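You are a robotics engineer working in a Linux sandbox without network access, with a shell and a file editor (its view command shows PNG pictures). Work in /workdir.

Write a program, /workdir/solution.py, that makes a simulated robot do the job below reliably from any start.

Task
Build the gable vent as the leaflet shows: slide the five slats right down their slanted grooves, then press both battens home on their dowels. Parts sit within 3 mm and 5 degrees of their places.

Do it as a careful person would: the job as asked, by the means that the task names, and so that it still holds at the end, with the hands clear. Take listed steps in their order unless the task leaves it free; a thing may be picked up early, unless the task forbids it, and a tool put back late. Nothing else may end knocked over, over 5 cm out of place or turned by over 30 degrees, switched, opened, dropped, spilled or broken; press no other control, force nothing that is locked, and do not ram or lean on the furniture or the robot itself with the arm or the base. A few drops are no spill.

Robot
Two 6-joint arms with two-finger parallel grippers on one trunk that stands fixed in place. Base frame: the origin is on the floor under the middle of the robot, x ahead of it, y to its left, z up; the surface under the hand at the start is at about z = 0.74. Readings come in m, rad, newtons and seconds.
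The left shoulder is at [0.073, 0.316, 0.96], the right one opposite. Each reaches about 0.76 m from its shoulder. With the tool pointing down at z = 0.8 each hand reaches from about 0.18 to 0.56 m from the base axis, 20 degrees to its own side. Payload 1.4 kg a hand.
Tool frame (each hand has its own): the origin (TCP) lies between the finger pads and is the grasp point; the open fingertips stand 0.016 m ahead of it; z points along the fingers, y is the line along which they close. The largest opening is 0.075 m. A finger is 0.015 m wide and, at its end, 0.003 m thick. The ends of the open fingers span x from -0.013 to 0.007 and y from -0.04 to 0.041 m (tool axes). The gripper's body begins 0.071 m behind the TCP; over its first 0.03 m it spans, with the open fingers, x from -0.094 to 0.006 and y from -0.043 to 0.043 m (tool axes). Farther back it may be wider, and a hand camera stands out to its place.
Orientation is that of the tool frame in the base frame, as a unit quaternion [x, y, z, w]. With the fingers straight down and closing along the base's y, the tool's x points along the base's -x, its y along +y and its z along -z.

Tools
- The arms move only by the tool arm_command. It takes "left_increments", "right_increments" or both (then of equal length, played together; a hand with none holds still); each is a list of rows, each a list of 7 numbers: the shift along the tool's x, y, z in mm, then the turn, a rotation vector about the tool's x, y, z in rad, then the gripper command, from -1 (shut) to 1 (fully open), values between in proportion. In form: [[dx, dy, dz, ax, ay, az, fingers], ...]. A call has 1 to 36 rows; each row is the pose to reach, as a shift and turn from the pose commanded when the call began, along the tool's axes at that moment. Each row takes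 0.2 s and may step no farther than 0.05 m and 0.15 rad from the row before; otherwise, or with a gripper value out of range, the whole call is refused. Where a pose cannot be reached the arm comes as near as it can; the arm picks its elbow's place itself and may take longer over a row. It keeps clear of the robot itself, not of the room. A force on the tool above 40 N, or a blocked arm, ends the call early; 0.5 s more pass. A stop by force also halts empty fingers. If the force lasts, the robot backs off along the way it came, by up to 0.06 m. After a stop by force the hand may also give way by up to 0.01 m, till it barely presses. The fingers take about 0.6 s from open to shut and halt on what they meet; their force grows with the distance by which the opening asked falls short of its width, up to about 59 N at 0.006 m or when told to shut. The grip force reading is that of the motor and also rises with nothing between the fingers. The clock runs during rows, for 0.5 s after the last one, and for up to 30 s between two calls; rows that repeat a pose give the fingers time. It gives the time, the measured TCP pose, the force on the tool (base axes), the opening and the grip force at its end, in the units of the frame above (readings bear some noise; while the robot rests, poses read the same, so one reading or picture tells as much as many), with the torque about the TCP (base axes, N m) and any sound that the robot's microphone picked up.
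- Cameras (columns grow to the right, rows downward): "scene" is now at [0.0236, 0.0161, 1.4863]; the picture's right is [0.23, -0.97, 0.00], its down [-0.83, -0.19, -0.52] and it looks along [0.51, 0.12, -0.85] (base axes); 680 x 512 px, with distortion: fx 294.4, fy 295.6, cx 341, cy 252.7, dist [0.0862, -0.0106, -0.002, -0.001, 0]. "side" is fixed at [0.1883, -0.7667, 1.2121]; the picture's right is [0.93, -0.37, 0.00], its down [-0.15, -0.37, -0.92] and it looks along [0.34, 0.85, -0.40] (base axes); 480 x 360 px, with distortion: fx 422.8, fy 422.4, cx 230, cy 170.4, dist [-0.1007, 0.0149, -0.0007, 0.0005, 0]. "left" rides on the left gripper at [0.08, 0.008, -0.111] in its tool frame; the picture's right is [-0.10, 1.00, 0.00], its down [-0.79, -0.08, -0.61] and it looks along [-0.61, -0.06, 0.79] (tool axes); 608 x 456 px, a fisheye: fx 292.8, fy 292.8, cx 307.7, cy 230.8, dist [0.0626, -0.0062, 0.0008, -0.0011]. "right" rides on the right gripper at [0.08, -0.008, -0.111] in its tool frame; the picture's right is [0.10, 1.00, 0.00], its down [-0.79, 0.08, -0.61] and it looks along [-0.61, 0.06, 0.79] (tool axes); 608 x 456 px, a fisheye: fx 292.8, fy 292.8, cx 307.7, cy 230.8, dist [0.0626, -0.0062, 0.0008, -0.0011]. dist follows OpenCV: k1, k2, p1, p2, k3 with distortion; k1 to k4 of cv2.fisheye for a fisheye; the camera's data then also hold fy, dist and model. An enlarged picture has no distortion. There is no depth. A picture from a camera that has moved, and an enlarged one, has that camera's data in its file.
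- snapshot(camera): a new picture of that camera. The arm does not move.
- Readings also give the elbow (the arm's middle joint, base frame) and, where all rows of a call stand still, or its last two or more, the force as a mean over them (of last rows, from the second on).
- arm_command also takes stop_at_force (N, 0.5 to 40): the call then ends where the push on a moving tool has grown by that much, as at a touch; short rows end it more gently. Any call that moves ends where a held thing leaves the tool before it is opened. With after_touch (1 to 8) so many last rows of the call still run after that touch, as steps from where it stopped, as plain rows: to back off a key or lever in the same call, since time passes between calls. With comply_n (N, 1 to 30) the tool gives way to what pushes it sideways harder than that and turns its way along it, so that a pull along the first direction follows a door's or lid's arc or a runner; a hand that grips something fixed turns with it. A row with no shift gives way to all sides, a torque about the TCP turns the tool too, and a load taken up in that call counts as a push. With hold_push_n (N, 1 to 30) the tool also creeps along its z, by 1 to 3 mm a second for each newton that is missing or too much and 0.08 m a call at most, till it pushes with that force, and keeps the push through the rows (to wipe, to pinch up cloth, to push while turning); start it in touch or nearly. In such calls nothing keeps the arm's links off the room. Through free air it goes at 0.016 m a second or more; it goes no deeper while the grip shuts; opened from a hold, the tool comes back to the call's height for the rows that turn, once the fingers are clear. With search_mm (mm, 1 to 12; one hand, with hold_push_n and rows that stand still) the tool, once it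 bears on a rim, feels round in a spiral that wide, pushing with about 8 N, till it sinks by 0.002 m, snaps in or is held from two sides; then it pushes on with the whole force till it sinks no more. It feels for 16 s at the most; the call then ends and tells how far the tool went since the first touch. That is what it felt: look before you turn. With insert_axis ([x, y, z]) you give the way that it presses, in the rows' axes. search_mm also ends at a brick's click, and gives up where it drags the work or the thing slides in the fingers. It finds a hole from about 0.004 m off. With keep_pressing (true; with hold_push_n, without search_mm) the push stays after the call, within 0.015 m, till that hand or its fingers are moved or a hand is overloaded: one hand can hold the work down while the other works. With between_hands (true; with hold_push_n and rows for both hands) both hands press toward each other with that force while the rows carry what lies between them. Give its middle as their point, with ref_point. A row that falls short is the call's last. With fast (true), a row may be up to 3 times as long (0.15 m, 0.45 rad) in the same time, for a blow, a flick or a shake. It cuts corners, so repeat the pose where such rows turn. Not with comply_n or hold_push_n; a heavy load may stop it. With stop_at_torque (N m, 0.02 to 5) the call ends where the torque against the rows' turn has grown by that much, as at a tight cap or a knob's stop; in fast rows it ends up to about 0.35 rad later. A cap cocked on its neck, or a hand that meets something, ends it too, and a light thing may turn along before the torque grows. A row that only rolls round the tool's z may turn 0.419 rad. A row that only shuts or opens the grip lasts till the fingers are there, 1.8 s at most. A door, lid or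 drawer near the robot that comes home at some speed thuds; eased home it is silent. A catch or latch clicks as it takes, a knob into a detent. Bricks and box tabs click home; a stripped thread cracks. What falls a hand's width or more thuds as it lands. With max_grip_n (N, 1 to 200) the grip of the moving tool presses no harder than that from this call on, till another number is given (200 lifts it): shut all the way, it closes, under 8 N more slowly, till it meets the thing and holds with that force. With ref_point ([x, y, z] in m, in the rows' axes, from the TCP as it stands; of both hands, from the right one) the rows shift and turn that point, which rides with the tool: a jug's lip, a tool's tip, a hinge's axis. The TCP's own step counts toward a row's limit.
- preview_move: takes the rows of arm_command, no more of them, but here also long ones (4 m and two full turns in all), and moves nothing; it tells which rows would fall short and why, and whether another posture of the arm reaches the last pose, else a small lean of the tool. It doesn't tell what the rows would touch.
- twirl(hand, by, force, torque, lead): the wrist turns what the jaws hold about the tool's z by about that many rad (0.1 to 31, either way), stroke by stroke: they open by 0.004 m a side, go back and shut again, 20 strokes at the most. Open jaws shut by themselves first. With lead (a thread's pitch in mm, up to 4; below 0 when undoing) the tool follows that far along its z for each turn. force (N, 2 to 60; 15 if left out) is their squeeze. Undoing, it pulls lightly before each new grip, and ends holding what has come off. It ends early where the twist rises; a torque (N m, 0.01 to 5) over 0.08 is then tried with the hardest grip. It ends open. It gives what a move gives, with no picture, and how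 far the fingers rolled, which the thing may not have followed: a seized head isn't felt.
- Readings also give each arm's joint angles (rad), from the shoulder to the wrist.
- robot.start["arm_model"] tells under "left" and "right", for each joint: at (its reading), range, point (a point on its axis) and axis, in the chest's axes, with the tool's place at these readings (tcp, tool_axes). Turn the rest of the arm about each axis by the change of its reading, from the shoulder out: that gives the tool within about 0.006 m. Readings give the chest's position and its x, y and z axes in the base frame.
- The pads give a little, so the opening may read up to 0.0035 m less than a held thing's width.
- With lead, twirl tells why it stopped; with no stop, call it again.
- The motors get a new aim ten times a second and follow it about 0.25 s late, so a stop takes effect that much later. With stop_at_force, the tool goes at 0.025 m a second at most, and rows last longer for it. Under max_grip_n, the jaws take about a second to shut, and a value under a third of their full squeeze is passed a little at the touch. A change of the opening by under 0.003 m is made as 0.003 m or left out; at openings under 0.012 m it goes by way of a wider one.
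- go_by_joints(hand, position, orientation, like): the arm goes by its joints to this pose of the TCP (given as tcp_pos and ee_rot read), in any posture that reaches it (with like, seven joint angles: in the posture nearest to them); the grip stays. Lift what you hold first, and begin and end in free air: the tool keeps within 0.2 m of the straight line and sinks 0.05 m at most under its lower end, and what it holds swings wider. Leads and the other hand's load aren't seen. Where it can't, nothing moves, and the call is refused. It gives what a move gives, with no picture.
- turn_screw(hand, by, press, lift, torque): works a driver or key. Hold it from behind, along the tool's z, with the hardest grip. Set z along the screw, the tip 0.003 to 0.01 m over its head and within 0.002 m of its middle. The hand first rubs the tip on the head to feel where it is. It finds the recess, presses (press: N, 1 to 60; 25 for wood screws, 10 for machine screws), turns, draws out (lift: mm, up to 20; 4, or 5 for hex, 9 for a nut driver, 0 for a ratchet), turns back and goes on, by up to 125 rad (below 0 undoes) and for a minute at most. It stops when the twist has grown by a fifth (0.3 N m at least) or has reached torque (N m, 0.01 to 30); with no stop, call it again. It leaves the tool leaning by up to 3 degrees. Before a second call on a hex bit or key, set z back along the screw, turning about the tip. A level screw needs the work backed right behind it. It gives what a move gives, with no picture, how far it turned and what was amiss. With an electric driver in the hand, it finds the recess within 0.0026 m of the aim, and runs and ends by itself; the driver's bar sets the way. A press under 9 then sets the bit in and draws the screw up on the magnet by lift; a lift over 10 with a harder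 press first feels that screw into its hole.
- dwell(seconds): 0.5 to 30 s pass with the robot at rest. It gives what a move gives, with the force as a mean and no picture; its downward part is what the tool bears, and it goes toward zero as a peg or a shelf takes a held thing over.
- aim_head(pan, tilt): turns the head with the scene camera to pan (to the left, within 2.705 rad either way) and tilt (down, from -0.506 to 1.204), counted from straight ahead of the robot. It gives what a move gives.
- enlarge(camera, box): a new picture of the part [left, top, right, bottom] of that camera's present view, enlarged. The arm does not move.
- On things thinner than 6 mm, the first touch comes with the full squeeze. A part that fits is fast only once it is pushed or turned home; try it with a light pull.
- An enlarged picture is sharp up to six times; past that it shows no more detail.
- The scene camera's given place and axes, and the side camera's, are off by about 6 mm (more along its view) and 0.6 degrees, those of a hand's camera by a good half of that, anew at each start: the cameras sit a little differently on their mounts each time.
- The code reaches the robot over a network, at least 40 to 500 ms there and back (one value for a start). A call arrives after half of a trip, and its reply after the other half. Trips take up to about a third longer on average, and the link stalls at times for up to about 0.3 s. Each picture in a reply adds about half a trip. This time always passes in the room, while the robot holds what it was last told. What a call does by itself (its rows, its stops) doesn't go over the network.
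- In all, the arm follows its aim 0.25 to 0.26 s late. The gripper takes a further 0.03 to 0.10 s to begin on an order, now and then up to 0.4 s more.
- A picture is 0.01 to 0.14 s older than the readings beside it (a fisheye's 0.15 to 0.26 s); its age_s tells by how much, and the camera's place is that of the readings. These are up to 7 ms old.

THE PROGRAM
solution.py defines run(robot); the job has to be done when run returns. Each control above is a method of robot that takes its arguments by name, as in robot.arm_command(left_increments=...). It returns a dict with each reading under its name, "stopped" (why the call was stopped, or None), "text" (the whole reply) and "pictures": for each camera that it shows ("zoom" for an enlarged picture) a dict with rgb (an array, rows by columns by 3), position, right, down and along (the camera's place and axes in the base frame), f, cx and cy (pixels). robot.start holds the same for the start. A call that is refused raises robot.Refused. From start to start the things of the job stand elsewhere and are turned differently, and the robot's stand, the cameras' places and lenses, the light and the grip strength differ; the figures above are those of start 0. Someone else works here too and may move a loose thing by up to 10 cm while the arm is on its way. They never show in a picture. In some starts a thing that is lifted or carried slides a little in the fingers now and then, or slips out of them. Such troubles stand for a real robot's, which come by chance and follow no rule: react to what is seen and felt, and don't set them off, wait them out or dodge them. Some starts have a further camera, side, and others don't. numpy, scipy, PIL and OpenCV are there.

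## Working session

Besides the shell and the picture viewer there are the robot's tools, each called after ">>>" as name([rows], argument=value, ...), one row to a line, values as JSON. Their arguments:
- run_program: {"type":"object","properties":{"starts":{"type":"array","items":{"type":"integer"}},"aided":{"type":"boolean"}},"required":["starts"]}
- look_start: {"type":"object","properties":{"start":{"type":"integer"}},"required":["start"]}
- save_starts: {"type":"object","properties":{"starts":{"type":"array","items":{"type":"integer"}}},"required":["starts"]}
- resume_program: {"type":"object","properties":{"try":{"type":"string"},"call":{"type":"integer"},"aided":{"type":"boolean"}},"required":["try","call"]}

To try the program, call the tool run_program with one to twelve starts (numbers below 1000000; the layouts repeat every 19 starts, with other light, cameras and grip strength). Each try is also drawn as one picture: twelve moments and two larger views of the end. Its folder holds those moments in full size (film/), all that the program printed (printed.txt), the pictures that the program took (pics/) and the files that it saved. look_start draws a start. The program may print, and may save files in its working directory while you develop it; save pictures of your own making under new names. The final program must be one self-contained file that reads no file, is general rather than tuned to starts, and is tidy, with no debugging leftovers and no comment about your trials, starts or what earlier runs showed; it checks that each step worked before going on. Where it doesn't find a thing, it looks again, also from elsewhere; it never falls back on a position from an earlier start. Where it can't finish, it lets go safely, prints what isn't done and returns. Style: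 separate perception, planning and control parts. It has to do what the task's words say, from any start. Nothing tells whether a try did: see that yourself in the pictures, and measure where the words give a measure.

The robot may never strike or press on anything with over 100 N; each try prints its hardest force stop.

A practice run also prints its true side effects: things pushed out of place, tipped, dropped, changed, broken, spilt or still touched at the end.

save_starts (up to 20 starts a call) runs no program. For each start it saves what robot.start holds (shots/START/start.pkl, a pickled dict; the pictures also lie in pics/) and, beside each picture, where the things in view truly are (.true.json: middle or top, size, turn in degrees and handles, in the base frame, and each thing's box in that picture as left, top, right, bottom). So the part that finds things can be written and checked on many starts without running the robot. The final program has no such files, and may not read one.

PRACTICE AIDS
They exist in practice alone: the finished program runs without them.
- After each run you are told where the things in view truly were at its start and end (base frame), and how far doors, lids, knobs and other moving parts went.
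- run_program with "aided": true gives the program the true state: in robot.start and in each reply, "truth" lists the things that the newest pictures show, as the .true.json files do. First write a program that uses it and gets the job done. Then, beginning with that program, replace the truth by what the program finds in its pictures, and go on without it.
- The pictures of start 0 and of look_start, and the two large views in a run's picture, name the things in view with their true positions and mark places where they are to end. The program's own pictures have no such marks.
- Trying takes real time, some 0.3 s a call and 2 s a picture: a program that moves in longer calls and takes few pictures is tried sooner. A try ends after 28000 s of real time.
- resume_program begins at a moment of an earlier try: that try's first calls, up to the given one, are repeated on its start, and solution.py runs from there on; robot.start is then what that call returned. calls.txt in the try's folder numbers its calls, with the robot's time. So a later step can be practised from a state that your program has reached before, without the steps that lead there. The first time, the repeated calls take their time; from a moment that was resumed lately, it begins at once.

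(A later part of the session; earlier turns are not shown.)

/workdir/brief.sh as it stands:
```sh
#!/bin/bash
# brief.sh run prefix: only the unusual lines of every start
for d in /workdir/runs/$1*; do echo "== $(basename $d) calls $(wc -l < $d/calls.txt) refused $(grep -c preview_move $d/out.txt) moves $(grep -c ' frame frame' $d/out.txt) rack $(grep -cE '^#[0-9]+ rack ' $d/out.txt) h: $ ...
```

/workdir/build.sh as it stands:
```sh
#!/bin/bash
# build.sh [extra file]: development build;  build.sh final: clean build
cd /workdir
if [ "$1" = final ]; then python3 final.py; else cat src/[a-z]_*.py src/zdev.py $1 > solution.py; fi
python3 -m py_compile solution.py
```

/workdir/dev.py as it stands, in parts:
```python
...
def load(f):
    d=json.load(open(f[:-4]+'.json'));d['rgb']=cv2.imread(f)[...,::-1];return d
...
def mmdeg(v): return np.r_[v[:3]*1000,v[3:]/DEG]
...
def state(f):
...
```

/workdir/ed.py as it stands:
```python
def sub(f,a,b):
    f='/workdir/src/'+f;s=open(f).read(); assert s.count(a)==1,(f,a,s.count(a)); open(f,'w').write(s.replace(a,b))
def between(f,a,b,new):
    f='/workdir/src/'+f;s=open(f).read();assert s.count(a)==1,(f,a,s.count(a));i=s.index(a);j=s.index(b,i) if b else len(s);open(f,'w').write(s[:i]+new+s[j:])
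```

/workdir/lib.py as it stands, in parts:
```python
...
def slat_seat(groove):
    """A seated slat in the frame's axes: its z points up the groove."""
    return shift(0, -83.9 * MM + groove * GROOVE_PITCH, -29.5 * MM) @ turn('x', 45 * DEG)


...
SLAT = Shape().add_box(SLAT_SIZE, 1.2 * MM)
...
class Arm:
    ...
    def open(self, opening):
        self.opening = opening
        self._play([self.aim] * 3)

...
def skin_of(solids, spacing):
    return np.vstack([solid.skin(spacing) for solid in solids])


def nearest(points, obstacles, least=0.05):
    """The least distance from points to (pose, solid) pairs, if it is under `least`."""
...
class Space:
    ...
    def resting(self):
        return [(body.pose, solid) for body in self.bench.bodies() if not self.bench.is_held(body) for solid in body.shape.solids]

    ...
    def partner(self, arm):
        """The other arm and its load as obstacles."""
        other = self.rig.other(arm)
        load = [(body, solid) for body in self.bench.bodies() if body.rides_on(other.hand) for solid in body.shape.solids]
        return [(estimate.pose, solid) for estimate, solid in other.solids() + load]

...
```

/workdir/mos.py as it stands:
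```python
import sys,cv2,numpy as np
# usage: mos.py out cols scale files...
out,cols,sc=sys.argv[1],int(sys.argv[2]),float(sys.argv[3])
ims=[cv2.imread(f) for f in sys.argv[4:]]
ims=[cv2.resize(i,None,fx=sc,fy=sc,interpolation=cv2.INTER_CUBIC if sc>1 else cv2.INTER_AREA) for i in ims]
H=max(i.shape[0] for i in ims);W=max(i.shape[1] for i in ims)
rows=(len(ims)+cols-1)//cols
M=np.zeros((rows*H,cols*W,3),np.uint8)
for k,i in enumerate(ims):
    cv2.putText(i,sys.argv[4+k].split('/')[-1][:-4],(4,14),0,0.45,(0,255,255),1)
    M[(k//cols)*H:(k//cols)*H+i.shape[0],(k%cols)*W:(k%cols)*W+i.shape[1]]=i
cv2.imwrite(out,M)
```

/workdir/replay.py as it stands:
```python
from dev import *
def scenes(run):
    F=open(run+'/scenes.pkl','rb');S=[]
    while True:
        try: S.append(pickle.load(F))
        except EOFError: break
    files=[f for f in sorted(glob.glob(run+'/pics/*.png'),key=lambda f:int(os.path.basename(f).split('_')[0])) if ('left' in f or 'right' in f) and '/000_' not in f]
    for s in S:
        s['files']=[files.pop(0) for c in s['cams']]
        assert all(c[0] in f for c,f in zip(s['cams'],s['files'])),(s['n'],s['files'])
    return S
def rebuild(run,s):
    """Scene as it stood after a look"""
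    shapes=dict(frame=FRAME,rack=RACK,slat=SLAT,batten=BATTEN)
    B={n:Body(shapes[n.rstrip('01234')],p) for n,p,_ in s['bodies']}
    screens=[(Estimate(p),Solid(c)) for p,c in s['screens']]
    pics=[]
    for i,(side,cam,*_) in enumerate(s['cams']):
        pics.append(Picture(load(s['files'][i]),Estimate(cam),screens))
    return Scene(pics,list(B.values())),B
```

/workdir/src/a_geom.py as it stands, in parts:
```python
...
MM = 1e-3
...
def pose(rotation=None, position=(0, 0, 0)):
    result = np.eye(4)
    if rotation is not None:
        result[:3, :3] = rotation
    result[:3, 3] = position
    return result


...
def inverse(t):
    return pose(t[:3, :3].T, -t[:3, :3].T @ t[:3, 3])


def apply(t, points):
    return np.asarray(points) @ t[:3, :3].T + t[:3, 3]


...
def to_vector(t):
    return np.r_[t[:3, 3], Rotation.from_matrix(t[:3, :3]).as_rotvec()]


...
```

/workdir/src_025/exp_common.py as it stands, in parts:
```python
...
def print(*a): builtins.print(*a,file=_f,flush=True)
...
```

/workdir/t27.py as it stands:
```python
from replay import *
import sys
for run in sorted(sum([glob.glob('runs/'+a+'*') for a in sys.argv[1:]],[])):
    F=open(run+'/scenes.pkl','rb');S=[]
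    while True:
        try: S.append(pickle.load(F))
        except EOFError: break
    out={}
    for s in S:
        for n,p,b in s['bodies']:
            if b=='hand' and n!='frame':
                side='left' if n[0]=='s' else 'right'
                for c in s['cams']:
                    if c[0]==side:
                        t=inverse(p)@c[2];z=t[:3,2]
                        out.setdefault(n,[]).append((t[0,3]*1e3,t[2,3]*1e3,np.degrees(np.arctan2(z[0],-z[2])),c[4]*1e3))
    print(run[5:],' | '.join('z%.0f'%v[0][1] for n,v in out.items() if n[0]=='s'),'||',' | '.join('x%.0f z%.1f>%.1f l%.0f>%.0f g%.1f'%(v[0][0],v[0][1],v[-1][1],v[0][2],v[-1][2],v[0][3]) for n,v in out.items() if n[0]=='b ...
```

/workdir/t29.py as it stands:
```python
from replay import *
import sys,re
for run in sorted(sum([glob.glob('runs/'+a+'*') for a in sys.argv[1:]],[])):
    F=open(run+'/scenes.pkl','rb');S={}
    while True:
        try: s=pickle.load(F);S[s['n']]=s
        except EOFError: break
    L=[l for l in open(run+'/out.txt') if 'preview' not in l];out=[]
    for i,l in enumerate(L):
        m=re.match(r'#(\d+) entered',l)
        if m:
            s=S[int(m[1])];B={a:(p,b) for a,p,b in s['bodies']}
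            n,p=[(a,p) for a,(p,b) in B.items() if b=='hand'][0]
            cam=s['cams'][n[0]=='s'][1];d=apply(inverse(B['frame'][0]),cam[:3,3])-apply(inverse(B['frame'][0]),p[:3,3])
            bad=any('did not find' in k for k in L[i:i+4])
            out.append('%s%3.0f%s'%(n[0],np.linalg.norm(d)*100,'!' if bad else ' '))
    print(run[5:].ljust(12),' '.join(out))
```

```bash
cd /workdir && sed -n '97,103p' runs/028_start46/calls.txt; python3 mos.py v/a.png 2 0.8 runs/028_start46/look119.jpg runs/028_start46/look124.jpg; grep -v preview runs/028_start46/out.txt | awk '{c=substr($1,2)+0; if(c>=55&&c<=95)print}' | grep -E "take|look|entered" | cut -c1-120 | tail -8;  python3 t27.py 028_start46
```

```text
97 189.7 s arm_command
98 191.7 s arm_command
99 194.8 s arm_command
100 195.1 s preview_move
101 198.3 s arm_command
102 201.1 s arm_command
103 201.3 s preview_move
#61 look l[ 1.2  0.6 -0.1  0.1 -0.1 -0.1] slat4:0.79(14) rack:0.91(91) frame:0.94(29)
#77 look l[ 2.8 -0.6  3.5  0.1  0.3  0.7] r[-1.9  0.7  0.7 -0.4 -0.6  0.5] slat4:0.94(7)/0.98(33) rack:0.00(0)/0.88(66) 
#82 look l[-0.7 -0.1 -0.4 -0.   0.  -0. ] r[ 0.1  0.1  0.1 -0.  -0.   0. ] slat4:0.97(6)/0.95(35) rack:0.00(0)/0.91(71) 
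#85 look l[-1.3 -0.6 -0.5  0.3  0.   0.1] r[-0.1  0.1  0.1 -0.  -0.   0. ] slat4:0.99(5)/0.96(30) rack:0.00(0)/0.90(78) 
#85 entered [  0.5   0.6  52.7   0.5   0.9  53.2]
#90 look l[ 1.7  0.8  0.9 -0.2 -0.1 -0.1] r[ 0.2  0.1  0.1  0.   0.1  0. ] slat4:0.79(15)/0.98(15) rack:0.00(0)/0.92(78)
#90 take slat [   0.    0.   31.    0.  170.    0.]
#94 look l[-1.1  0.1 -0.7 -0.1 -0.  -0. ] rack:0.92(92) frame:0.93(30)
028_start46 z31 || 
```

View /workdir/v/a.png

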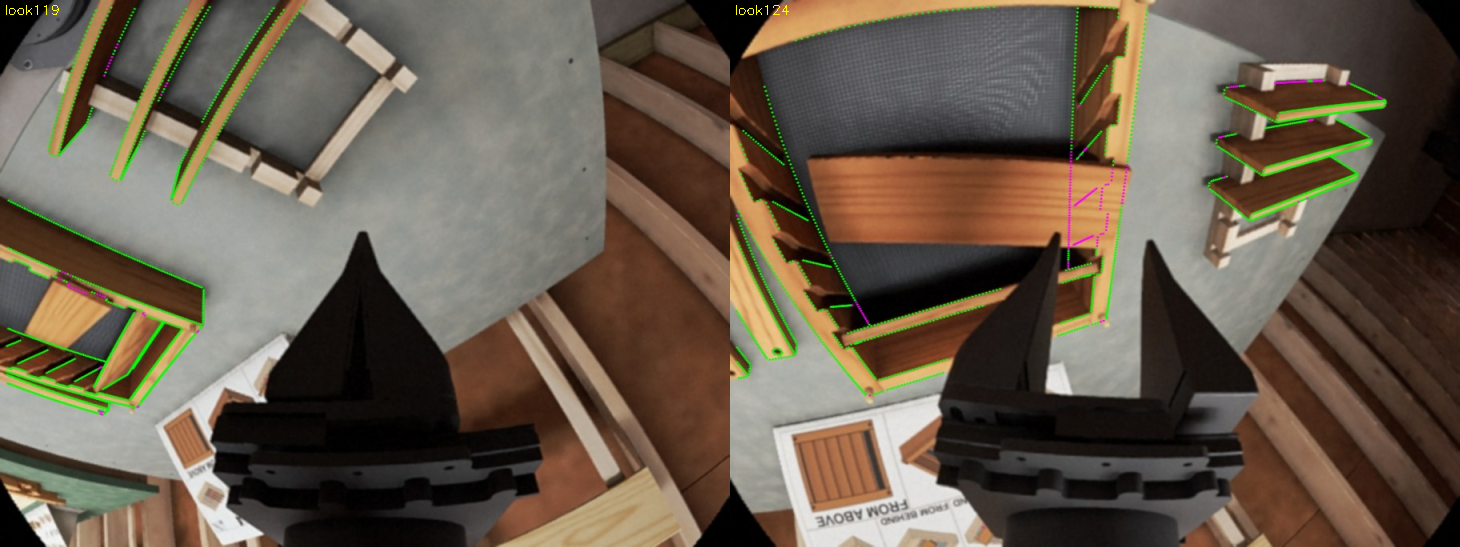

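```bash
cd /workdir && for s in 56 9 48; do echo == $s; grep -v preview runs/028_start$s/out.txt | sed -n '/INJECTED/,$p' | grep -E "INJECTED|truth cedar batten|SETBACK|places|find batten|  ! |frame move" | awk '/INJECTED/{k=0} {k++; print}' | cut -c1-135 | head -34; done
```

```text
== 56
#265 INJECTED DROP 0.977 batten1@(554,-99,858|18.5)
#268    truth cedar batten [0.55, -0.1, 0.823] -72 10
#268    truth cedar batten [0.565, -0.331, 0.748] 88 0
#268 SETBACK injected
#275 find batten1@(545,-101,748|18.6) 0.36 [0.26 0.29 0.27 0.36 0.26]
#275 places batten1@(558,-100,819|18.4) [  0.    0.  819.1   8.5  -1.5   0.1] [0.7 0.88 0.31 0.44 0.37 0.93 0.9 0.35 0.4 0.95 0.95 0.94
#286 INJECTED DROP 0.666 batten1@(554,-98,865|18.9)
#289    truth cedar batten [0.551, -0.103, 0.82] -71 45
#289    truth cedar batten [0.565, -0.331, 0.748] 88 0
#289 SETBACK injected
#296 find batten1@(546,-101,748|18.9) 0.411 [0.29 0.32 0.26 0.27 0.41]
#296 places batten1@(546,-101,748|18.9) [   0.    0.  748.    0.    0.    0.] [0.7 0.32 0.44 0.35 0.19 0.41 0.32 0.47 0.47 0.59 0.47 0.
#299 find batten1@(546,-101,748|18.9) 0.632 [0 0 0 0.63 0.63]
#299 places batten1@(455,-31,866|108.9) [  0.    0.  865.9   4.8   0.5  -0. ] [0.7 0.48 0.06 0 0.41 0.32 0.59 0.61 0.57 0.4 0.74 0.57 0
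#306 SETBACK a thing is not where it was
#313 find batten1@(447,-36,748|114.3) 0.327 [0.3 0.23 0.26 0.33 0.27]
#313 places batten1@(447,-36,748|114.3) [   0.    0.  748.    0.    0.    0.] [0.7 0.3 0.31 0.44 0.37 0.42 0.45 0.36 0.47 0.59 0.44 0.4
#316 find batten1@(447,-36,748|114.3) 0.556 [0.32 0.56 0.34 0.44 0.28]
#316 places batten1@(447,-36,748|114.3) [   0.    0.  748.    0.    0.    0.] [0.7 0 0.65 0.32 0.34 0.42 0.43 0.32 0.67 0.61 0.51 0.53 
#321 find batten1@(447,-36,748|114.3) 0.239 [0.24 0.21 0 0 0]
#321 places batten1@(447,-36,748|114.3) [   0.    0.  748.    0.    0.    0.] [0.7 0 0.32 0 0.24 0 0.34 0 0 0 0 0.31 0]
#326 find batten1@(447,-36,748|114.3) 0.485 [0.28 0.49 0.25 0.2 0.45]
#326 places batten1@(548,53,714|108.8) [  0.    0.  713.8 -28.3   0.7   0.2] [0.7 0.77 0.72 0.84 0.69 0.83 0.53 0.7 0.18 0.6 0.56 0.57 
#329 SETBACK the right arm finds no free way
#335 find batten1@(548,53,748|108.8) 0.342 [0.29 0.22 0.17 0.26 0.34]
#335 places batten1@(548,53,748|108.8) [   0.    0.  748.    0.    0.    0.] [0.7 0.42 0.47 0.39 0.33 0.41 0.44 0.3 0.48 0.58 0.46 0.49
#339 find batten1@(494,151,748|-161.2) 0.96 [0.95 0.82 0.96 0.47 0.39]
#361 SETBACK something is in the way of the right hand
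#366 INJECTED DROP 0.445 batten0@(502,-355,921|10.1)
#367   ! arm_command None heard: thud
#369    truth cedar batten [0.551, -0.104, 0.82] -71 46
#369    truth cedar batten [0.489, -0.346, 0.748] 93 0
#369 SETBACK injected
#376 find batten0@(496,-346,748|3.7) 0.946 [0.95 0.61 0.59 0.53 0.55]
== 9
#241 INJECTED DROP 0.793 batten0@(521,-15,854|9.2)
#244    truth cedar batten [0.525, -0.021, 0.811] -81 1
#244    truth cedar batten [0.52, -0.463, 0.748] -84 0
#244 SETBACK injected
#251 find batten0@(513,-16,748|9.1) 0.6 [0.6 0.6 0.51 0.44 0.27]
#251 places batten0@(530,-18,801|9.5) [  0.    0.  801.4  -4.8  -1.8  -0.1] [0.7 0.87 0.73 0.71 0.54 0.87 0.87 0.66 0.87 0.85 0.83 0.59
#262 INJECTED DROP 0.677 batten0@(501,34,862|9.2)
#265    truth cedar batten [0.498, 0.028, 0.812] -80 0
#265    truth cedar batten [0.52, -0.463, 0.748] -84 0
#265 SETBACK injected
#272 find batten0@(491,32,748|9.2) 0.631 [0.54 0.63 0.49 0.25 0.2]
#272 places batten0@(506,32,797|9.6) [  0.    0.  797.4  -1.2  -1.9  -0. ] [0.7 0.65 0.91 0.88 0.61 0.84 0.94 0.85 0.93 0.85 0.68 0.95 
#297    truth cedar batten [0.525, -0.184, 0.819] -81 6
#297    truth cedar batten [0.52, -0.463, 0.748] -84 0
#298   ! arm_command None heard: snap
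#304    truth cedar batten [0.525, -0.185, 0.812] -81 1
#304    truth cedar batten [0.52, -0.463, 0.748] -84 0
#317 INJECTED DROP 0.437 batten1@(516,-459,885|6.0)
#318   ! arm_command None heard: thud
#320    truth cedar batten [0.525, -0.185, 0.812] -81 1
#320    truth cedar batten [0.519, -0.462, 0.748] -84 0
#320 SETBACK injected
#327 find batten1@(517,-457,748|6.2) 0.96 [0.96 0.62 0.6 0.55 0.53]
#340 INJECTED DROP 0.89 batten1@(490,39,889|7.8)
#343    truth cedar batten [0.525, -0.185, 0.812] -81 1
#343    truth cedar batten [0.495, 0.031, 0.812] -81 0
#343 SETBACK injected
#350 find batten1@(481,39,748|7.5) 0.762 [0.39 0.25 0.35 0.76 0.2]
#350 places batten1@(510,33,756|8.8) [  0.    0.  756.4   0.1  -0.2   0. ] [0.7 1 0.89 0.72 0.82 0.96 0.94 0.78 0.92 0.95 0.84 0.96 0.7
#354   ! arm_command stopped in row 10 (right hand): the force on the tool passed its limit at 40 N (the readings are from after the st
#354 SETBACK the right arm was stopped: stopped in row 10 (right hand): the force on the tool passed its limit at 40 N (the readings ar
#367 SETBACK something is in the way of the right hand
#380 SETBACK something is in the way of the right hand
#393 SETBACK something is in the way of the right hand
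== 48
#250 INJECTED DROP 0.371 batten1@(403,-159,852|50.8)
#253    truth cedar batten [0.446, -0.203, 0.748] -58 0
#253    truth cedar batten [0.584, -0.376, 0.748] -91 0
#253 SETBACK injected
#260 find batten1@(445,-206,748|32.3) 0.952 [0.95 0.49 0.58 0.4 0.56]
#271 INJECTED DROP 0.934 batten1@(353,-25,857|105.1)
#274    truth cedar batten [0.355, -0.02, 0.82] 14 3
#274    truth cedar batten [0.584, -0.376, 0.748] -91 0
#274 SETBACK injected
#281 find batten1@(356,-34,748|105.0) 0.282 [0.23 0.23 0.24 0.28 0.26]
#281 places batten1@(380,-13,767|107.7) [  0.    0.  767.   -9.4  -5.4  -0.4] [0.7 0.45 0.65 0.9 0.71 0.89 0.83 0.72 0.5 0.87 0.88 0.87
#287 SETBACK a thing is not where it was
#296 find batten1@(383,-11,748|102.7) 0.284 [0.23 0.28 0.23 0.23 0.26]
#296 places batten1@(390,-9,748|102.2) [  0.    0.  747.9 -21.4   5.6   1.1] [0.7 0.38 0.65 0.76 0.94 0.89 0.84 0.72 0.42 0.87 0.88 0.8
#302 SETBACK something is in the way of the right hand
#310 find batten1@(382,-11,748|98.6) 0.29 [0.23 0.22 0.29 0.24 0.27]
#310 places batten1@(359,-8,782|110.8) [  0.    0.  781.6  -0.1  -1.4  -0. ] [0.7 0.58 0.53 0.98 0.27 0.79 0.56 0.45 0.38 0.64 0.5 0.54
#315 SETBACK a thing is not where it was
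#323 find batten1@(348,-12,748|109.9) 0.286 [0.25 0.23 0.22 0.29 0.26]
#323 places batten1@(359,-8,782|110.8) [  0.    0.  781.6  -0.1  -1.4  -0. ] [0.7 0.58 0.52 0.98 0.28 0.72 0.65 0.41 0.39 0.58 0.5 0.52
#328 SETBACK a thing is not where it was
#336 find batten1@(349,-12,748|110.0) 0.427 [0.24 0.29 0.23 0.43 0.26]
#336 places batten1@(359,-8,782|110.8) [  0.    0.  781.7  -0.1  -1.4  -0. ] [0.7 0.58 0.55 0.98 0.27 0.85 0.55 0.51 0.39 0.52 0.52 0.5
#353 SETBACK a thing is not where it was
#357 INJECTED DROP 0.464 batten1@(427,-279,938|59.2)
#360    truth cedar batten [0.463, -0.303, 0.811] 128 179
#360    truth cedar batten [0.552, -0.487, 0.748] -105 0
#360 SETBACK injected
#367 find batten0@(551,-490,748|-14.8) 0.912 [0.91 0.51 0.62 0.47 0.48]
#367 find batten1@(425,-282,748|58.6) 0.296 [0.23 0.24 0.24 0.3 0.26]
#367 places batten1@(465,-309,807|39.1) [  0.    0.  806.6  -2.5  -0.7  -0. ] [0.7 0.86 0.87 0.49 0.62 0.94 0.61 0.94 0.59 0.94 0.94 0.
#378 INJECTED DROP 0.82 batten1@(435,-221,863|53.1)
#381    truth cedar batten [0.436, -0.218, 0.819] 144 177
#381    truth cedar batten [0.552, -0.487, 0.748] -105 0
```

```bash
cd /workdir && ./build.sh && cat > t31.py <<'E'
from replay import *
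import sys
N=0
for run in sorted(sum([glob.glob('runs/'+a+'*') for a in sys.argv[1:]],[])):
    F=open(run+'/scenes.pkl','rb');S=[]
    while True:
        try: S.append(pickle.load(F))
        except EOFError: break
    out={}
    for s in S:
        for n,p,b in s['bodies']:
            if b=='hand' and n[0]=='s':
                for c in s['cams']:
                    if c[0]=='left':
                        t=inverse(p)@c[2];z=t[:3,2]
                        out.setdefault(n,[]).append((t[0,3]*1e3,t[2,3]*1e3,np.degrees(np.arctan2(z[0],-z[2]))))
    txt=[]
    for n,v in out.items():
        v=np.array(v);N+=1
        d=np.array([v[0,0]-30*round(v[0,0]/30),v[0,1]-31,v[0,2]-10*round(v[0,2]/10)]);later=v[-1]-v[0]
        if np.abs(d[:2]).max()>4.5 or np.abs(later[:2]).max()>3.5: txt.append('%s(%.0f,%.0f,%.0f)'%(n[-1],*d)+('+(%.0f,%.0f,%.0f)'%tuple(later) if np.abs(later[:2]).max()>3.5 else ''))
    print(run[5:],*txt,end=' ; ')
print(N)
E
python3 t31.py 024 025 026 027 028
```

```text
024_start22 ; 024_start29 ; 024_start31 ; 024_start35 4(1,7,-1) 3(-1,10,-1) 0(-2,6,-1) ; 024_start36 ; 024_start37 ; 024_start38 ; 024_start39 ; 024_start40 0(-2,4,2)+(1,-4,-2) ; 024_start42 ; 025_start41 4(-3,-5,-2) 0(3,-5,-1) ; 025_start43 ; 025_start44 3(-14,-1,0)+(-15,1,-0) 1(-1,-5,2)+(-3,5,-2) ; 025_start47 1(0,-1,-0)+(4,1,1) 0(-5,-1,-0)+(3,9,9) ; 026_start27 0(-1,3,-1)+(-1,-5,11) ; 026_start32 4(-1,6,-0) 1(1,-1,-0)+(-2,5,-0) 0(-1,6,-1) ; 026_start43 0(-6,-7,2)+(5,6,5) ; 026_start47 1(-1,-6,2)+(-0,6,-2) 0(-7,-2,-0) ; 027_start10 0(-0,1,-0)+(-1,6,-1) ; 027_start11 ; 027_start13 ; 027_start15 4(-0,7,1) 3(0,2,0)+(1,4,-1) ; 027_start18 1(-3,10,0) ; 027_start2 ; 027_start4 3(-1,10,-1) 1(-2,6,-0) ; 027_start46 0(-7,-11,0)+(6,14,7) ; 027_start49 ; 027_start51 4(-0,7,-1) 3(0,12,-2) ; 027_start53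 0(2,11,2) ; 027_start9 ; 028_start4 3(-1,6,-1) ; 028_start46 ; 028_start48 0(-2,5,1) ; 028_start53 ; 028_start56 4(1,5,0) 1(-2,5,-2) ; 028_start9 ; 174
```

```bash
cd /workdir && cat > t32.py <<'E'
from dev import *
J=state('runs/028_start46/state102.pkl');B=J.bench;arm=J.rig.left;sl=arm.load
print('slat in seat3',mmdeg(to_vector(inverse(B.frame.pose@slat_seat(3))@sl.pose)),'gap',arm.gap,'force',arm.force)
pts=apply(sl.pose,skin_of(tuple(SLAT.solids),9*MM))
print('to things',nearest(pts,J.space.resting(),.3),'to partner',nearest(pts,J.space.partner(arm),.3))
E
python3 t32.py; ls runs/028_start46/film; grep -n -i "left the tool" runs/028_start46/out.txt | cut -c1-400
```

```text
slat in seat3 [ -0.63   4.53 121.53   0.56  -0.22   0.39] gap 0.0 force [ 0.7 -1.   0.3]
to things 0.030855343705392668 to partner 0.14041367098176505
00_0s.png
01_35s.png
02_58s.png
03_98s.png
04_123s.png
05_188s.png
06_245s.png
07_351s.png
08_433s.png
09_610s.png
10_714s.png
11_811s.png
79:#102   ! arm_command stopped in row 10 (left hand): the held thing left the tool; the commanded pose is now the measured one
```

>>> run_program(starts=[57,58,59,60,61,62,63,64,65,66,67,68], aided=true)

```text
start 57: the program ran to its end; ended at 639 s after 339 calls; force stops 0; side effects: none; picture: runs/029_start57/film.png
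truly, at the start (base frame, m): vent frame middle [0.522, 0.093, 0.779], turned -77.0 degrees; cedar slat middle [0.367, 0.411, 0.787], turned -75.0 degrees; cedar slat middle [0.42, 0.426, 0.787], turned -75.0 degrees; cedar slat middle [0.473, 0.44, 0.787], turned -75.0 degrees; cedar slat middle [0.526, 0.455, 0.787], turned -75.0 degrees; cedar slat middle [0.579, 0.47, 0.787], turned -75.0 degrees; cedar batten middle [0.575, -0.129, 0.748], turned -80.0 degrees; cedar batten middle [0.543, -0.273, 0.748], turned 78.0 degrees; slat rack middle [0.473, 0.44, 0.757], turned -75.0 degrees
truly, at the end (base frame, m): vent frame middle [0.452, -0.031, 0.779], turned -79.0 degrees; cedar slat middle [0.37, -0.047, 0.774], turned -79.0 degrees; cedar slat middle [0.415, -0.037, 0.774], turned -79.0 degrees; cedar slat middle [0.46, -0.029, 0.774], turned -79.0 degrees; cedar slat middle [0.506, -0.02, 0.774], turned -79.0 degrees; cedar slat middle [0.551, -0.012, 0.774], turned -79.0 degrees; cedar batten middle [0.475, -0.149, 0.812], turned -79.0 degrees; cedar batten middle [0.43, 0.087, 0.812], turned 101.0 degrees; slat rack middle [0.473, 0.44, 0.757], turned -74.0 degrees

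start 58: the program ran to its end; ended at 580 s after 306 calls; force stops 0; side effects: none; picture: runs/029_start58/film.png
truly, at the start (base frame, m): vent frame middle [0.495, -0.068, 0.779], turned -82.0 degrees; cedar slat middle [0.443, 0.23, 0.787], turned -68.0 degrees; cedar slat middle [0.494, 0.251, 0.787], turned -68.0 degrees; cedar slat middle [0.545, 0.272, 0.787], turned -68.0 degrees; cedar slat middle [0.596, 0.293, 0.787], turned -68.0 degrees; cedar slat middle [0.647, 0.314, 0.787], turned -68.0 degrees; cedar batten middle [0.503, -0.286, 0.748], turned 81.0 degrees; cedar batten middle [0.498, -0.423, 0.748], turned -79.0 degrees; slat rack middle [0.545, 0.272, 0.757], turned -68.0 degrees
truly, at the end (base frame, m): vent frame middle [0.495, -0.068, 0.779], turned -82.0 degrees; cedar slat middle [0.412, -0.08, 0.774], turned -82.0 degrees; cedar slat middle [0.458, -0.074, 0.774], turned -82.0 degrees; cedar slat middle [0.503, -0.066, 0.774], turned -82.0 degrees; cedar slat middle [0.549, -0.061, 0.774], turned -82.0 degrees; cedar slat middle [0.594, -0.054, 0.774], turned -82.0 degrees; cedar batten middle [0.512, -0.187, 0.812], turned 98.0 degrees; cedar batten middle [0.478, 0.051, 0.812], turned -82.0 degrees; slat rack middle [0.547, 0.27, 0.757], turned -69.0 degrees

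start 59: the program ran to its end; ended at 600 s after 310 calls; force stops 0; side effects: none; picture: runs/029_start59/film.png
truly, at the start (base frame, m): vent frame middle [0.506, -0.095, 0.779], turned -89.0 degrees; cedar slat middle [0.418, 0.329, 0.787], turned -118.0 degrees; cedar slat middle [0.467, 0.304, 0.787], turned -118.0 degrees; cedar slat middle [0.515, 0.279, 0.787], turned -118.0 degrees; cedar slat middle [0.564, 0.253, 0.787], turned -118.0 degrees; cedar slat middle [0.613, 0.228, 0.787], turned -118.0 degrees; cedar batten middle [0.504, -0.264, 0.748], turned -92.0 degrees; cedar batten middle [0.538, -0.353, 0.748], turned 82.0 degrees; slat rack middle [0.515, 0.279, 0.757], turned -118.0 degrees
truly, at the end (base frame, m): vent frame middle [0.491, -0.066, 0.779], turned -79.0 degrees; cedar slat middle [0.409, -0.081, 0.774], turned 101.0 degrees; cedar slat middle [0.454, -0.073, 0.774], turned 101.0 degrees; cedar slat middle [0.499, -0.064, 0.774], turned 101.0 degrees; cedar slat middle [0.544, -0.056, 0.774], turned 101.0 degrees; cedar slat middle [0.59, -0.048, 0.774], turned 101.0 degrees; cedar batten middle [0.469, 0.052, 0.812], turned -79.0 degrees; cedar batten middle [0.513, -0.184, 0.812], turned 101.0 degrees; slat rack middle [0.516, 0.28, 0.757], turned -118.0 degrees

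start 60: the program ran to its end; ended at 653 s after 319 calls; force stops 0; side effects: none; picture: runs/029_start60/film.png
truly, at the start (base frame, m): vent frame middle [0.499, 0.03, 0.779], turned -11.0 degrees; cedar slat middle [0.397, 0.428, 0.787], turned -112.0 degrees; cedar slat middle [0.448, 0.407, 0.787], turned -112.0 degrees; cedar slat middle [0.499, 0.386, 0.787], turned -112.0 degrees; cedar slat middle [0.55, 0.365, 0.787], turned -112.0 degrees; cedar slat middle [0.601, 0.345, 0.787], turned -112.0 degrees; cedar batten middle [0.45, -0.203, 0.748], turned -92.0 degrees; cedar batten middle [0.495, -0.277, 0.748], turned -92.0 degrees; slat rack middle [0.499, 0.386, 0.757], turned -112.0 degrees
truly, at the end (base frame, m): vent frame middle [0.484, 0.034, 0.779], turned -60.0 degrees; cedar slat middle [0.412, -0.009, 0.774], turned 120.0 degrees; cedar slat middle [0.451, 0.015, 0.774], turned 120.0 degrees; cedar slat middle [0.491, 0.039, 0.774], turned 120.0 degrees; cedar slat middle [0.531, 0.062, 0.774], turned 120.0 degrees; cedar slat middle [0.57, 0.085, 0.774], turned 120.0 degrees; cedar batten middle [0.423, 0.138, 0.812], turned -60.0 degrees; cedar batten middle [0.544, -0.07, 0.812], turned -60.0 degrees; slat rack middle [0.501, 0.385, 0.757], turned -113.0 degrees

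start 61: the program ran to its end; ended at 757 s after 393 calls; force stops 0; side effects: none; picture: runs/029_start61/film.png
truly, at the start (base frame, m): vent frame middle [0.538, -0.012, 0.779], turned -88.0 degrees; cedar slat middle [0.378, 0.267, 0.787], turned -87.0 degrees; cedar slat middle [0.433, 0.27, 0.787], turned -87.0 degrees; cedar slat middle [0.488, 0.273, 0.787], turned -87.0 degrees; cedar slat middle [0.543, 0.275, 0.787], turned -87.0 degrees; cedar slat middle [0.598, 0.278, 0.787], turned -87.0 degrees; cedar batten middle [0.507, -0.222, 0.748], turned -86.0 degrees; cedar batten middle [0.522, -0.387, 0.748], turned 88.0 degrees; slat rack middle [0.488, 0.273, 0.757], turned -87.0 degrees
truly, at the end (base frame, m): vent frame middle [0.495, -0.033, 0.779], turned -79.0 degrees; cedar slat middle [0.413, -0.048, 0.774], turned -79.0 degrees; cedar slat middle [0.458, -0.039, 0.774], turned -79.0 degrees; cedar slat middle [0.503, -0.031, 0.774], turned -79.0 degrees; cedar slat middle [0.548, -0.022, 0.774], turned -79.0 degrees; cedar slat middle [0.594, -0.014, 0.774], turned -79.0 degrees; cedar batten middle [0.517, -0.151, 0.812], turned -79.0 degrees; cedar batten middle [0.473, 0.085, 0.812], turned 101.0 degrees; slat rack middle [0.487, 0.27, 0.757], turned -87.0 degrees

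start 62: the program ran to its end; ended at 731 s after 350 calls; force stops 0; side effects: none; picture: runs/029_start62/film.png
truly, at the start (base frame, m): vent frame middle [0.485, 0.008, 0.779], turned -97.0 degrees; cedar slat middle [0.385, 0.301, 0.787], turned -81.0 degrees; cedar slat middle [0.44, 0.309, 0.787], turned -81.0 degrees; cedar slat middle [0.494, 0.318, 0.787], turned -81.0 degrees; cedar slat middle [0.548, 0.327, 0.787], turned -81.0 degrees; cedar slat middle [0.603, 0.336, 0.787], turned -81.0 degrees; cedar batten middle [0.563, -0.25, 0.748], turned -80.0 degrees; cedar batten middle [0.579, -0.357, 0.748], turned -90.0 degrees; slat rack middle [0.494, 0.318, 0.757], turned -81.0 degrees
truly, at the end (base frame, m): vent frame middle [0.492, -0.057, 0.779], turned -80.0 degrees; cedar slat middle [0.409, -0.072, 0.774], turned -80.0 degrees; cedar slat middle [0.455, -0.064, 0.774], turned -80.0 degrees; cedar slat middle [0.5, -0.055, 0.774], turned -80.0 degrees; cedar slat middle [0.545, -0.047, 0.774], turned -80.0 degrees; cedar slat middle [0.59, -0.039, 0.774], turned -80.0 degrees; cedar batten middle [0.47, 0.061, 0.812], turned -80.0 degrees; cedar batten middle [0.513, -0.175, 0.812], turned -80.0 degrees; slat rack middle [0.494, 0.32, 0.757], turned -81.0 degrees

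start 63: the program ran to its end; ended at 567 s after 304 calls; force stops 0; side effects: none; picture: runs/029_start63/film.png
truly, at the start (base frame, m): vent frame middle [0.425, 0.009, 0.779], turned 80.0 degrees; cedar slat middle [0.432, 0.323, 0.787], turned -85.0 degrees; cedar slat middle [0.486, 0.327, 0.787], turned -85.0 degrees; cedar slat middle [0.541, 0.332, 0.787], turned -85.0 degrees; cedar slat middle [0.596, 0.336, 0.787], turned -85.0 degrees; cedar slat middle [0.651, 0.341, 0.787], turned -85.0 degrees; cedar batten middle [0.471, -0.215, 0.748], turned -93.0 degrees; cedar batten middle [0.509, -0.283, 0.748], turned 94.0 degrees; slat rack middle [0.541, 0.332, 0.757], turned -85.0 degrees
truly, at the end (base frame, m): vent frame middle [0.365, -0.004, 0.779], turned -180.0 degrees; cedar slat middle [0.365, 0.08, 0.774], turned 0.0 degrees; cedar slat middle [0.364, 0.034, 0.774], turned 0.0 degrees; cedar slat middle [0.365, -0.012, 0.774], turned 0.0 degrees; cedar slat middle [0.364, -0.058, 0.774], turned 0.0 degrees; cedar slat middle [0.364, -0.104, 0.774], turned -180.0 degrees; cedar batten middle [0.485, -0.004, 0.812], turned 0.0 degrees; cedar batten middle [0.245, -0.005, 0.812], turned -180.0 degrees; slat rack middle [0.54, 0.33, 0.757], turned -86.0 degrees

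start 64: the program ran to its end; ended at 639 s after 348 calls; force stops 0; side effects: none; picture: runs/029_start64/film.png
truly, at the start (base frame, m): vent frame middle [0.522, 0.113, 0.779], turned -96.0 degrees; cedar slat middle [0.422, 0.407, 0.787], turned -69.0 degrees; cedar slat middle [0.474, 0.427, 0.787], turned -69.0 degrees; cedar slat middle [0.525, 0.447, 0.787], turned -69.0 degrees; cedar slat middle [0.576, 0.467, 0.787], turned -69.0 degrees; cedar slat middle [0.628, 0.487, 0.787], turned -69.0 degrees; cedar batten middle [0.528, -0.12, 0.748], turned -94.0 degrees; cedar batten middle [0.502, -0.29, 0.748], turned 116.0 degrees; slat rack middle [0.525, 0.447, 0.757], turned -69.0 degrees
truly, at the end (base frame, m): vent frame middle [0.435, -0.053, 0.779], turned -89.0 degrees; cedar slat middle [0.352, -0.054, 0.774], turned -89.0 degrees; cedar slat middle [0.398, -0.053, 0.774], turned -89.0 degrees; cedar slat middle [0.444, -0.052, 0.774], turned -89.0 degrees; cedar slat middle [0.49, -0.051, 0.774], turned -89.0 degrees; cedar slat middle [0.536, -0.05, 0.774], turned 91.0 degrees; cedar batten middle [0.438, -0.173, 0.812], turned -89.0 degrees; cedar batten middle [0.433, 0.067, 0.812], turned 91.0 degrees; slat rack middle [0.524, 0.445, 0.757], turned -69.0 degrees

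start 65: the program ran to its end; ended at 573 s after 337 calls; force stops 0; side effects: none; picture: runs/029_start65/film.png
truly, at the start (base frame, m): vent frame middle [0.576, -0.021, 0.779], turned 6.0 degrees; cedar slat middle [0.407, 0.311, 0.787], turned -72.0 degrees; cedar slat middle [0.459, 0.328, 0.787], turned -72.0 degrees; cedar slat middle [0.512, 0.345, 0.787], turned -72.0 degrees; cedar slat middle [0.564, 0.362, 0.787], turned -72.0 degrees; cedar slat middle [0.616, 0.38, 0.787], turned -72.0 degrees; cedar batten middle [0.5, -0.251, 0.748], turned -88.0 degrees; cedar batten middle [0.523, -0.323, 0.748], turned 95.0 degrees; slat rack middle [0.512, 0.345, 0.757], turned -72.0 degrees
truly, at the end (base frame, m): vent frame middle [0.493, -0.059, 0.779], turned -80.0 degrees; cedar slat middle [0.41, -0.074, 0.774], turned -80.0 degrees; cedar slat middle [0.455, -0.065, 0.774], turned -80.0 degrees; cedar slat middle [0.501, -0.057, 0.774], turned -80.0 degrees; cedar slat middle [0.546, -0.048, 0.774], turned -80.0 degrees; cedar slat middle [0.591, -0.041, 0.774], turned -80.0 degrees; cedar batten middle [0.47, 0.059, 0.812], turned -80.0 degrees; cedar batten middle [0.514, -0.177, 0.812], turned 100.0 degrees; slat rack middle [0.513, 0.344, 0.757], turned -72.0 degrees

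start 66: the program ran to its end; ended at 587 s after 348 calls; force stops 0; side effects: none; picture: runs/029_start66/film.png
truly, at the start (base frame, m): vent frame middle [0.554, -0.067, 0.779], turned -68.0 degrees; cedar slat middle [0.413, 0.25, 0.787], turned -89.0 degrees; cedar slat middle [0.468, 0.25, 0.787], turned -89.0 degrees; cedar slat middle [0.523, 0.251, 0.787], turned -89.0 degrees; cedar slat middle [0.578, 0.252, 0.787], turned -89.0 degrees; cedar slat middle [0.633, 0.252, 0.787], turned -89.0 degrees; cedar batten middle [0.56, -0.3, 0.748], turned -82.0 degrees; cedar batten middle [0.52, -0.463, 0.748], turned -84.0 degrees; slat rack middle [0.523, 0.251, 0.757], turned -89.0 degrees
truly, at the end (base frame, m): vent frame middle [0.51, -0.063, 0.779], turned -80.0 degrees; cedar slat middle [0.427, -0.077, 0.774], turned -80.0 degrees; cedar slat middle [0.472, -0.069, 0.774], turned -80.0 degrees; cedar slat middle [0.518, -0.061, 0.774], turned -80.0 degrees; cedar slat middle [0.563, -0.053, 0.774], turned -80.0 degrees; cedar slat middle [0.609, -0.047, 0.774], turned -80.0 degrees; cedar batten middle [0.49, 0.055, 0.812], turned -80.0 degrees; cedar batten middle [0.53, -0.181, 0.812], turned -80.0 degrees; slat rack middle [0.525, 0.251, 0.757], turned -90.0 degrees

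start 67: the program ran to its end; ended at 706 s after 391 calls; force stops 0; side effects: none; picture: runs/029_start67/film.png
truly, at the start (base frame, m): vent frame middle [0.514, 0.029, 0.779], turned 78.0 degrees; cedar slat middle [0.368, 0.318, 0.787], turned -59.0 degrees; cedar slat middle [0.415, 0.346, 0.787], turned -59.0 degrees; cedar slat middle [0.462, 0.374, 0.787], turned -59.0 degrees; cedar slat middle [0.509, 0.402, 0.787], turned -59.0 degrees; cedar slat middle [0.557, 0.43, 0.787], turned -59.0 degrees; cedar batten middle [0.457, -0.205, 0.748], turned -74.0 degrees; cedar batten middle [0.584, -0.376, 0.748], turned -91.0 degrees; slat rack middle [0.462, 0.374, 0.757], turned -59.0 degrees
truly, at the end (base frame, m): vent frame middle [0.422, -0.112, 0.779], turned -179.0 degrees; cedar slat middle [0.421, -0.029, 0.774], turned 1.0 degrees; cedar slat middle [0.423, -0.075, 0.774], turned 1.0 degrees; cedar slat middle [0.423, -0.121, 0.774], turned 1.0 degrees; cedar slat middle [0.424, -0.167, 0.774], turned 1.0 degrees; cedar slat middle [0.424, -0.213, 0.774], turned -179.0 degrees; cedar batten middle [0.302, -0.113, 0.812], turned 1.0 degrees; cedar batten middle [0.542, -0.112, 0.812], turned 1.0 degrees; slat rack middle [0.465, 0.376, 0.757], turned -60.0 degrees
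solution.py:2029: RuntimeWarning: Mean of empty slice.
  moves = high * (across * -np.sign(places[high, 1].mean()) - places[:, 1])
  ret = ret.dtype.type(ret / rcount)
  r = _umath_linalg.det(a, signature=signature)

start 68: the program ran to its end; ended at 558 s after 319 calls; force stops 0; side effects: none; picture: runs/029_start68/film.png
truly, at the start (base frame, m): vent frame middle [0.504, -0.128, 0.779], turned -81.0 degrees; cedar slat middle [0.415, 0.213, 0.787], turned -72.0 degrees; cedar slat middle [0.467, 0.23, 0.787], turned -72.0 degrees; cedar slat middle [0.519, 0.248, 0.787], turned -72.0 degrees; cedar slat middle [0.571, 0.265, 0.787], turned -72.0 degrees; cedar slat middle [0.624, 0.283, 0.787], turned -72.0 degrees; cedar batten middle [0.502, -0.34, 0.748], turned -79.0 degrees; cedar batten middle [0.523, -0.516, 0.748], turned 113.0 degrees; slat rack middle [0.519, 0.248, 0.757], turned -72.0 degrees
truly, at the end (base frame, m): vent frame middle [0.505, -0.128, 0.779], turned -81.0 degrees; cedar slat middle [0.422, -0.142, 0.774], turned -81.0 degrees; cedar slat middle [0.468, -0.134, 0.774], turned -81.0 degrees; cedar slat middle [0.513, -0.126, 0.774], turned -81.0 degrees; cedar slat middle [0.558, -0.119, 0.774], turned -81.0 degrees; cedar slat middle [0.604, -0.113, 0.774], turned -81.0 degrees; cedar batten middle [0.524, -0.247, 0.812], turned -81.0 degrees; cedar batten middle [0.485, -0.01, 0.812], turned 99.0 degrees; slat rack middle [0.523, 0.248, 0.757], turned -71.0 degrees
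```

```bash
cd /workdir
./brief.sh 029 130 8; python3 t29.py 029 | grep -E "!| [5-9][0-9]"; python3 t27.py 029 | cut -c1-150
```

```text
== 029_start57 calls 339 refused 0 moves 1 rack 2 h: 0.6 0.2 -0.2 0.1 0.5 0.4 0.6  press: -20. -20.  entries 9
#230 SETBACK the batten did not find its dowels
== 029_start58 calls 306 refused 0 moves 0 rack 2 h: 0.3 0.1 0.7 1.1 0.5 -0.1 0.6  press: -20. -20.  entries 7
#207 SETBACK a thing is not where it was
== 029_start59 calls 310 refused 0 moves 1 rack 2 h: -0.1 0.7 0.1 0.2 -0. 0.6 0.2  press: -20. -20.  entries 7
== 029_start60 calls 319 refused 0 moves 1 rack 2 h: 0.4 1. 0.7 0.5 1.2 0.5 0.4  press: -20. -28. -20.  entries 7
== 029_start61 calls 393 refused 0 moves 1 rack 2 h: 0.2 1. 0.3 1.1 0.5 0.9 0.7  press: -20. -20.  entries 13
#275 SETBACK the batten did not find its dowels
#308 SETBACK the batten did not find its dowels
== 029_start62 calls 350 refused 0 moves 1 rack 2 h: -0.1 0.4 0.8 1.3 1.3 0.7 -0.  press: -20. -28. -20.  entries 7
#32   ! arm_command stopped in row 5 (right hand): the held thing left the tool; the commanded pose is now the measured one
#32 SETBACK the right hand has lost its load
#241   ! arm_command stopped in row 10 (right hand): the held thing left the tool; the commanded pose is now the measured one
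#241 SETBACK the right hand has lost its load
== 029_start63 calls 304 refused 0 moves 1 rack 2 h: -0.1 0. -0.1 0.1 -0.2 0.4 2.1  press: -20. -20.  entries 7
#25 SETBACK a thing is not where it was
== 029_start64 calls 348 refused 0 moves 2 rack 2 h: 0.1 -0.2 -0.2 -0.3 0.2 0.1 0.8  press: -20. -20.  entries 7
#30   ! arm_command stopped in row 10 (left hand): the held thing left the tool; the commanded pose is now the measured one
#30 SETBACK the left hand has lost its load
== 029_start65 calls 337 refused 0 moves 1 rack 2 h: 0.2 0.2 0.9 0.9 0.5 0.7 -0.3  press: -20. -20. -28.  entries 8
== 029_start66 calls 348 refused 0 moves 1 rack 2 h: -0.2 0.3 0.3 0.5 1.1 0.4 0.4  press: -20. -20.  entries 7
#245   ! arm_command stopped in row 7 (right hand): the held thing left the tool; the commanded pose is now the measured one
#245 SETBACK the right hand has lost its load
== 029_start67 calls 391 refused 0 moves 3 rack 0 h: -0.1 0.1 0.2 0.1 0.4 2.7 1.2  press: -20. -20.  entries 8
#306 SETBACK a thing is not where it was
#340 SETBACK SVD did not converge
#340 Traceback (EITHER_END, self.planner.batten_fitting(self.bench.frame.pose[None], stile)[0, 0]))
  ret = ret.dtype.type(ret / rcount)
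numpy/linalg/_linalg.py:2431: RuntimeWarning: invalid value encountered in det
  r = _umath_linalg.det(a, signature=signature)
== 029_start68 calls 319 refused 0 moves 0 rack 2 h: 0.4 1. 0.3 0.7 1.2 0.5 1.3  press: -20. -20.  entries 7
#259 SETBACK a thing is not where it was
029_start57 z32 | z34 | z28 | z30 | z30 || x-31 z8.8>8.6 l24>25 g31.2 | x1 z11.8>11.6 l25>25 g31.2
029_start58 z30 | z29 | z36 | z35 | z34 || x-2 z11.5>11.6 l12>12 g31.2 | x0 z13.1>13.0 l24>24 g30.9
029_start59 z30 | z31 | z30 | z30 | z29 || x-2 z9.3>9.3 l24>24 g31.2 | x-2 z8.7>8.8 l12>12 g31.0
029_start60 z29 | z31 | z31 | z30 | z32 || x-29 z10.2>9.8 l24>24 g31.0 | x0 z9.7>9.9 l24>24 g31.0
029_start61 z30 | z31 | z32 | z31 | z30 || x1 z9.4>8.2 l12>20 g31.1 | x-33 z9.6>9.2 l24>24 g31.1
029_start62 z30 | z34 | z29 | z35 | z34 || x-2 z9.8>9.7 l24>24 g31.1 | x-1 z10.7>10.7 l12>13 g30.9
029_start63 z31 | z30 | z32 | z31 | z30 || x-1 z9.3>9.3 l24>24 g31.2 | x-0 z7.5>7.3 l1>2 g31.2
029_start64 z37 | z29 | z37 | z36 | z35 || x-1 z8.4>8.8 l12>12 g31.0 | x-0 z12.4>12.3 l24>24 g31.0
029_start65 z32 | z31 | z30 | z32 | z32 || x-4 z9.0>8.9 l24>24 g31.3 | x-2 z8.6>8.6 l12>13 g31.1
029_start66 z30 | z31 | z29 | z33 | z32 || x-30 z9.6>9.6 l25>25 g31.1 | x-2 z8.1>8.2 l12>12 g31.1
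029_start67 z30 | z31 | z29 | z30 | z31 || x-1 z7.2>7.7 l0>1 g31.1 | x-1 z10.0>9.7 l24>24 g31.1
029_start68 z32 | z32 | z39 | z35 | z29 || x-0 z8.6>8.9 l12>13 g31.1 | x-3 z9.9>9.6 l25>25 g31.1
```

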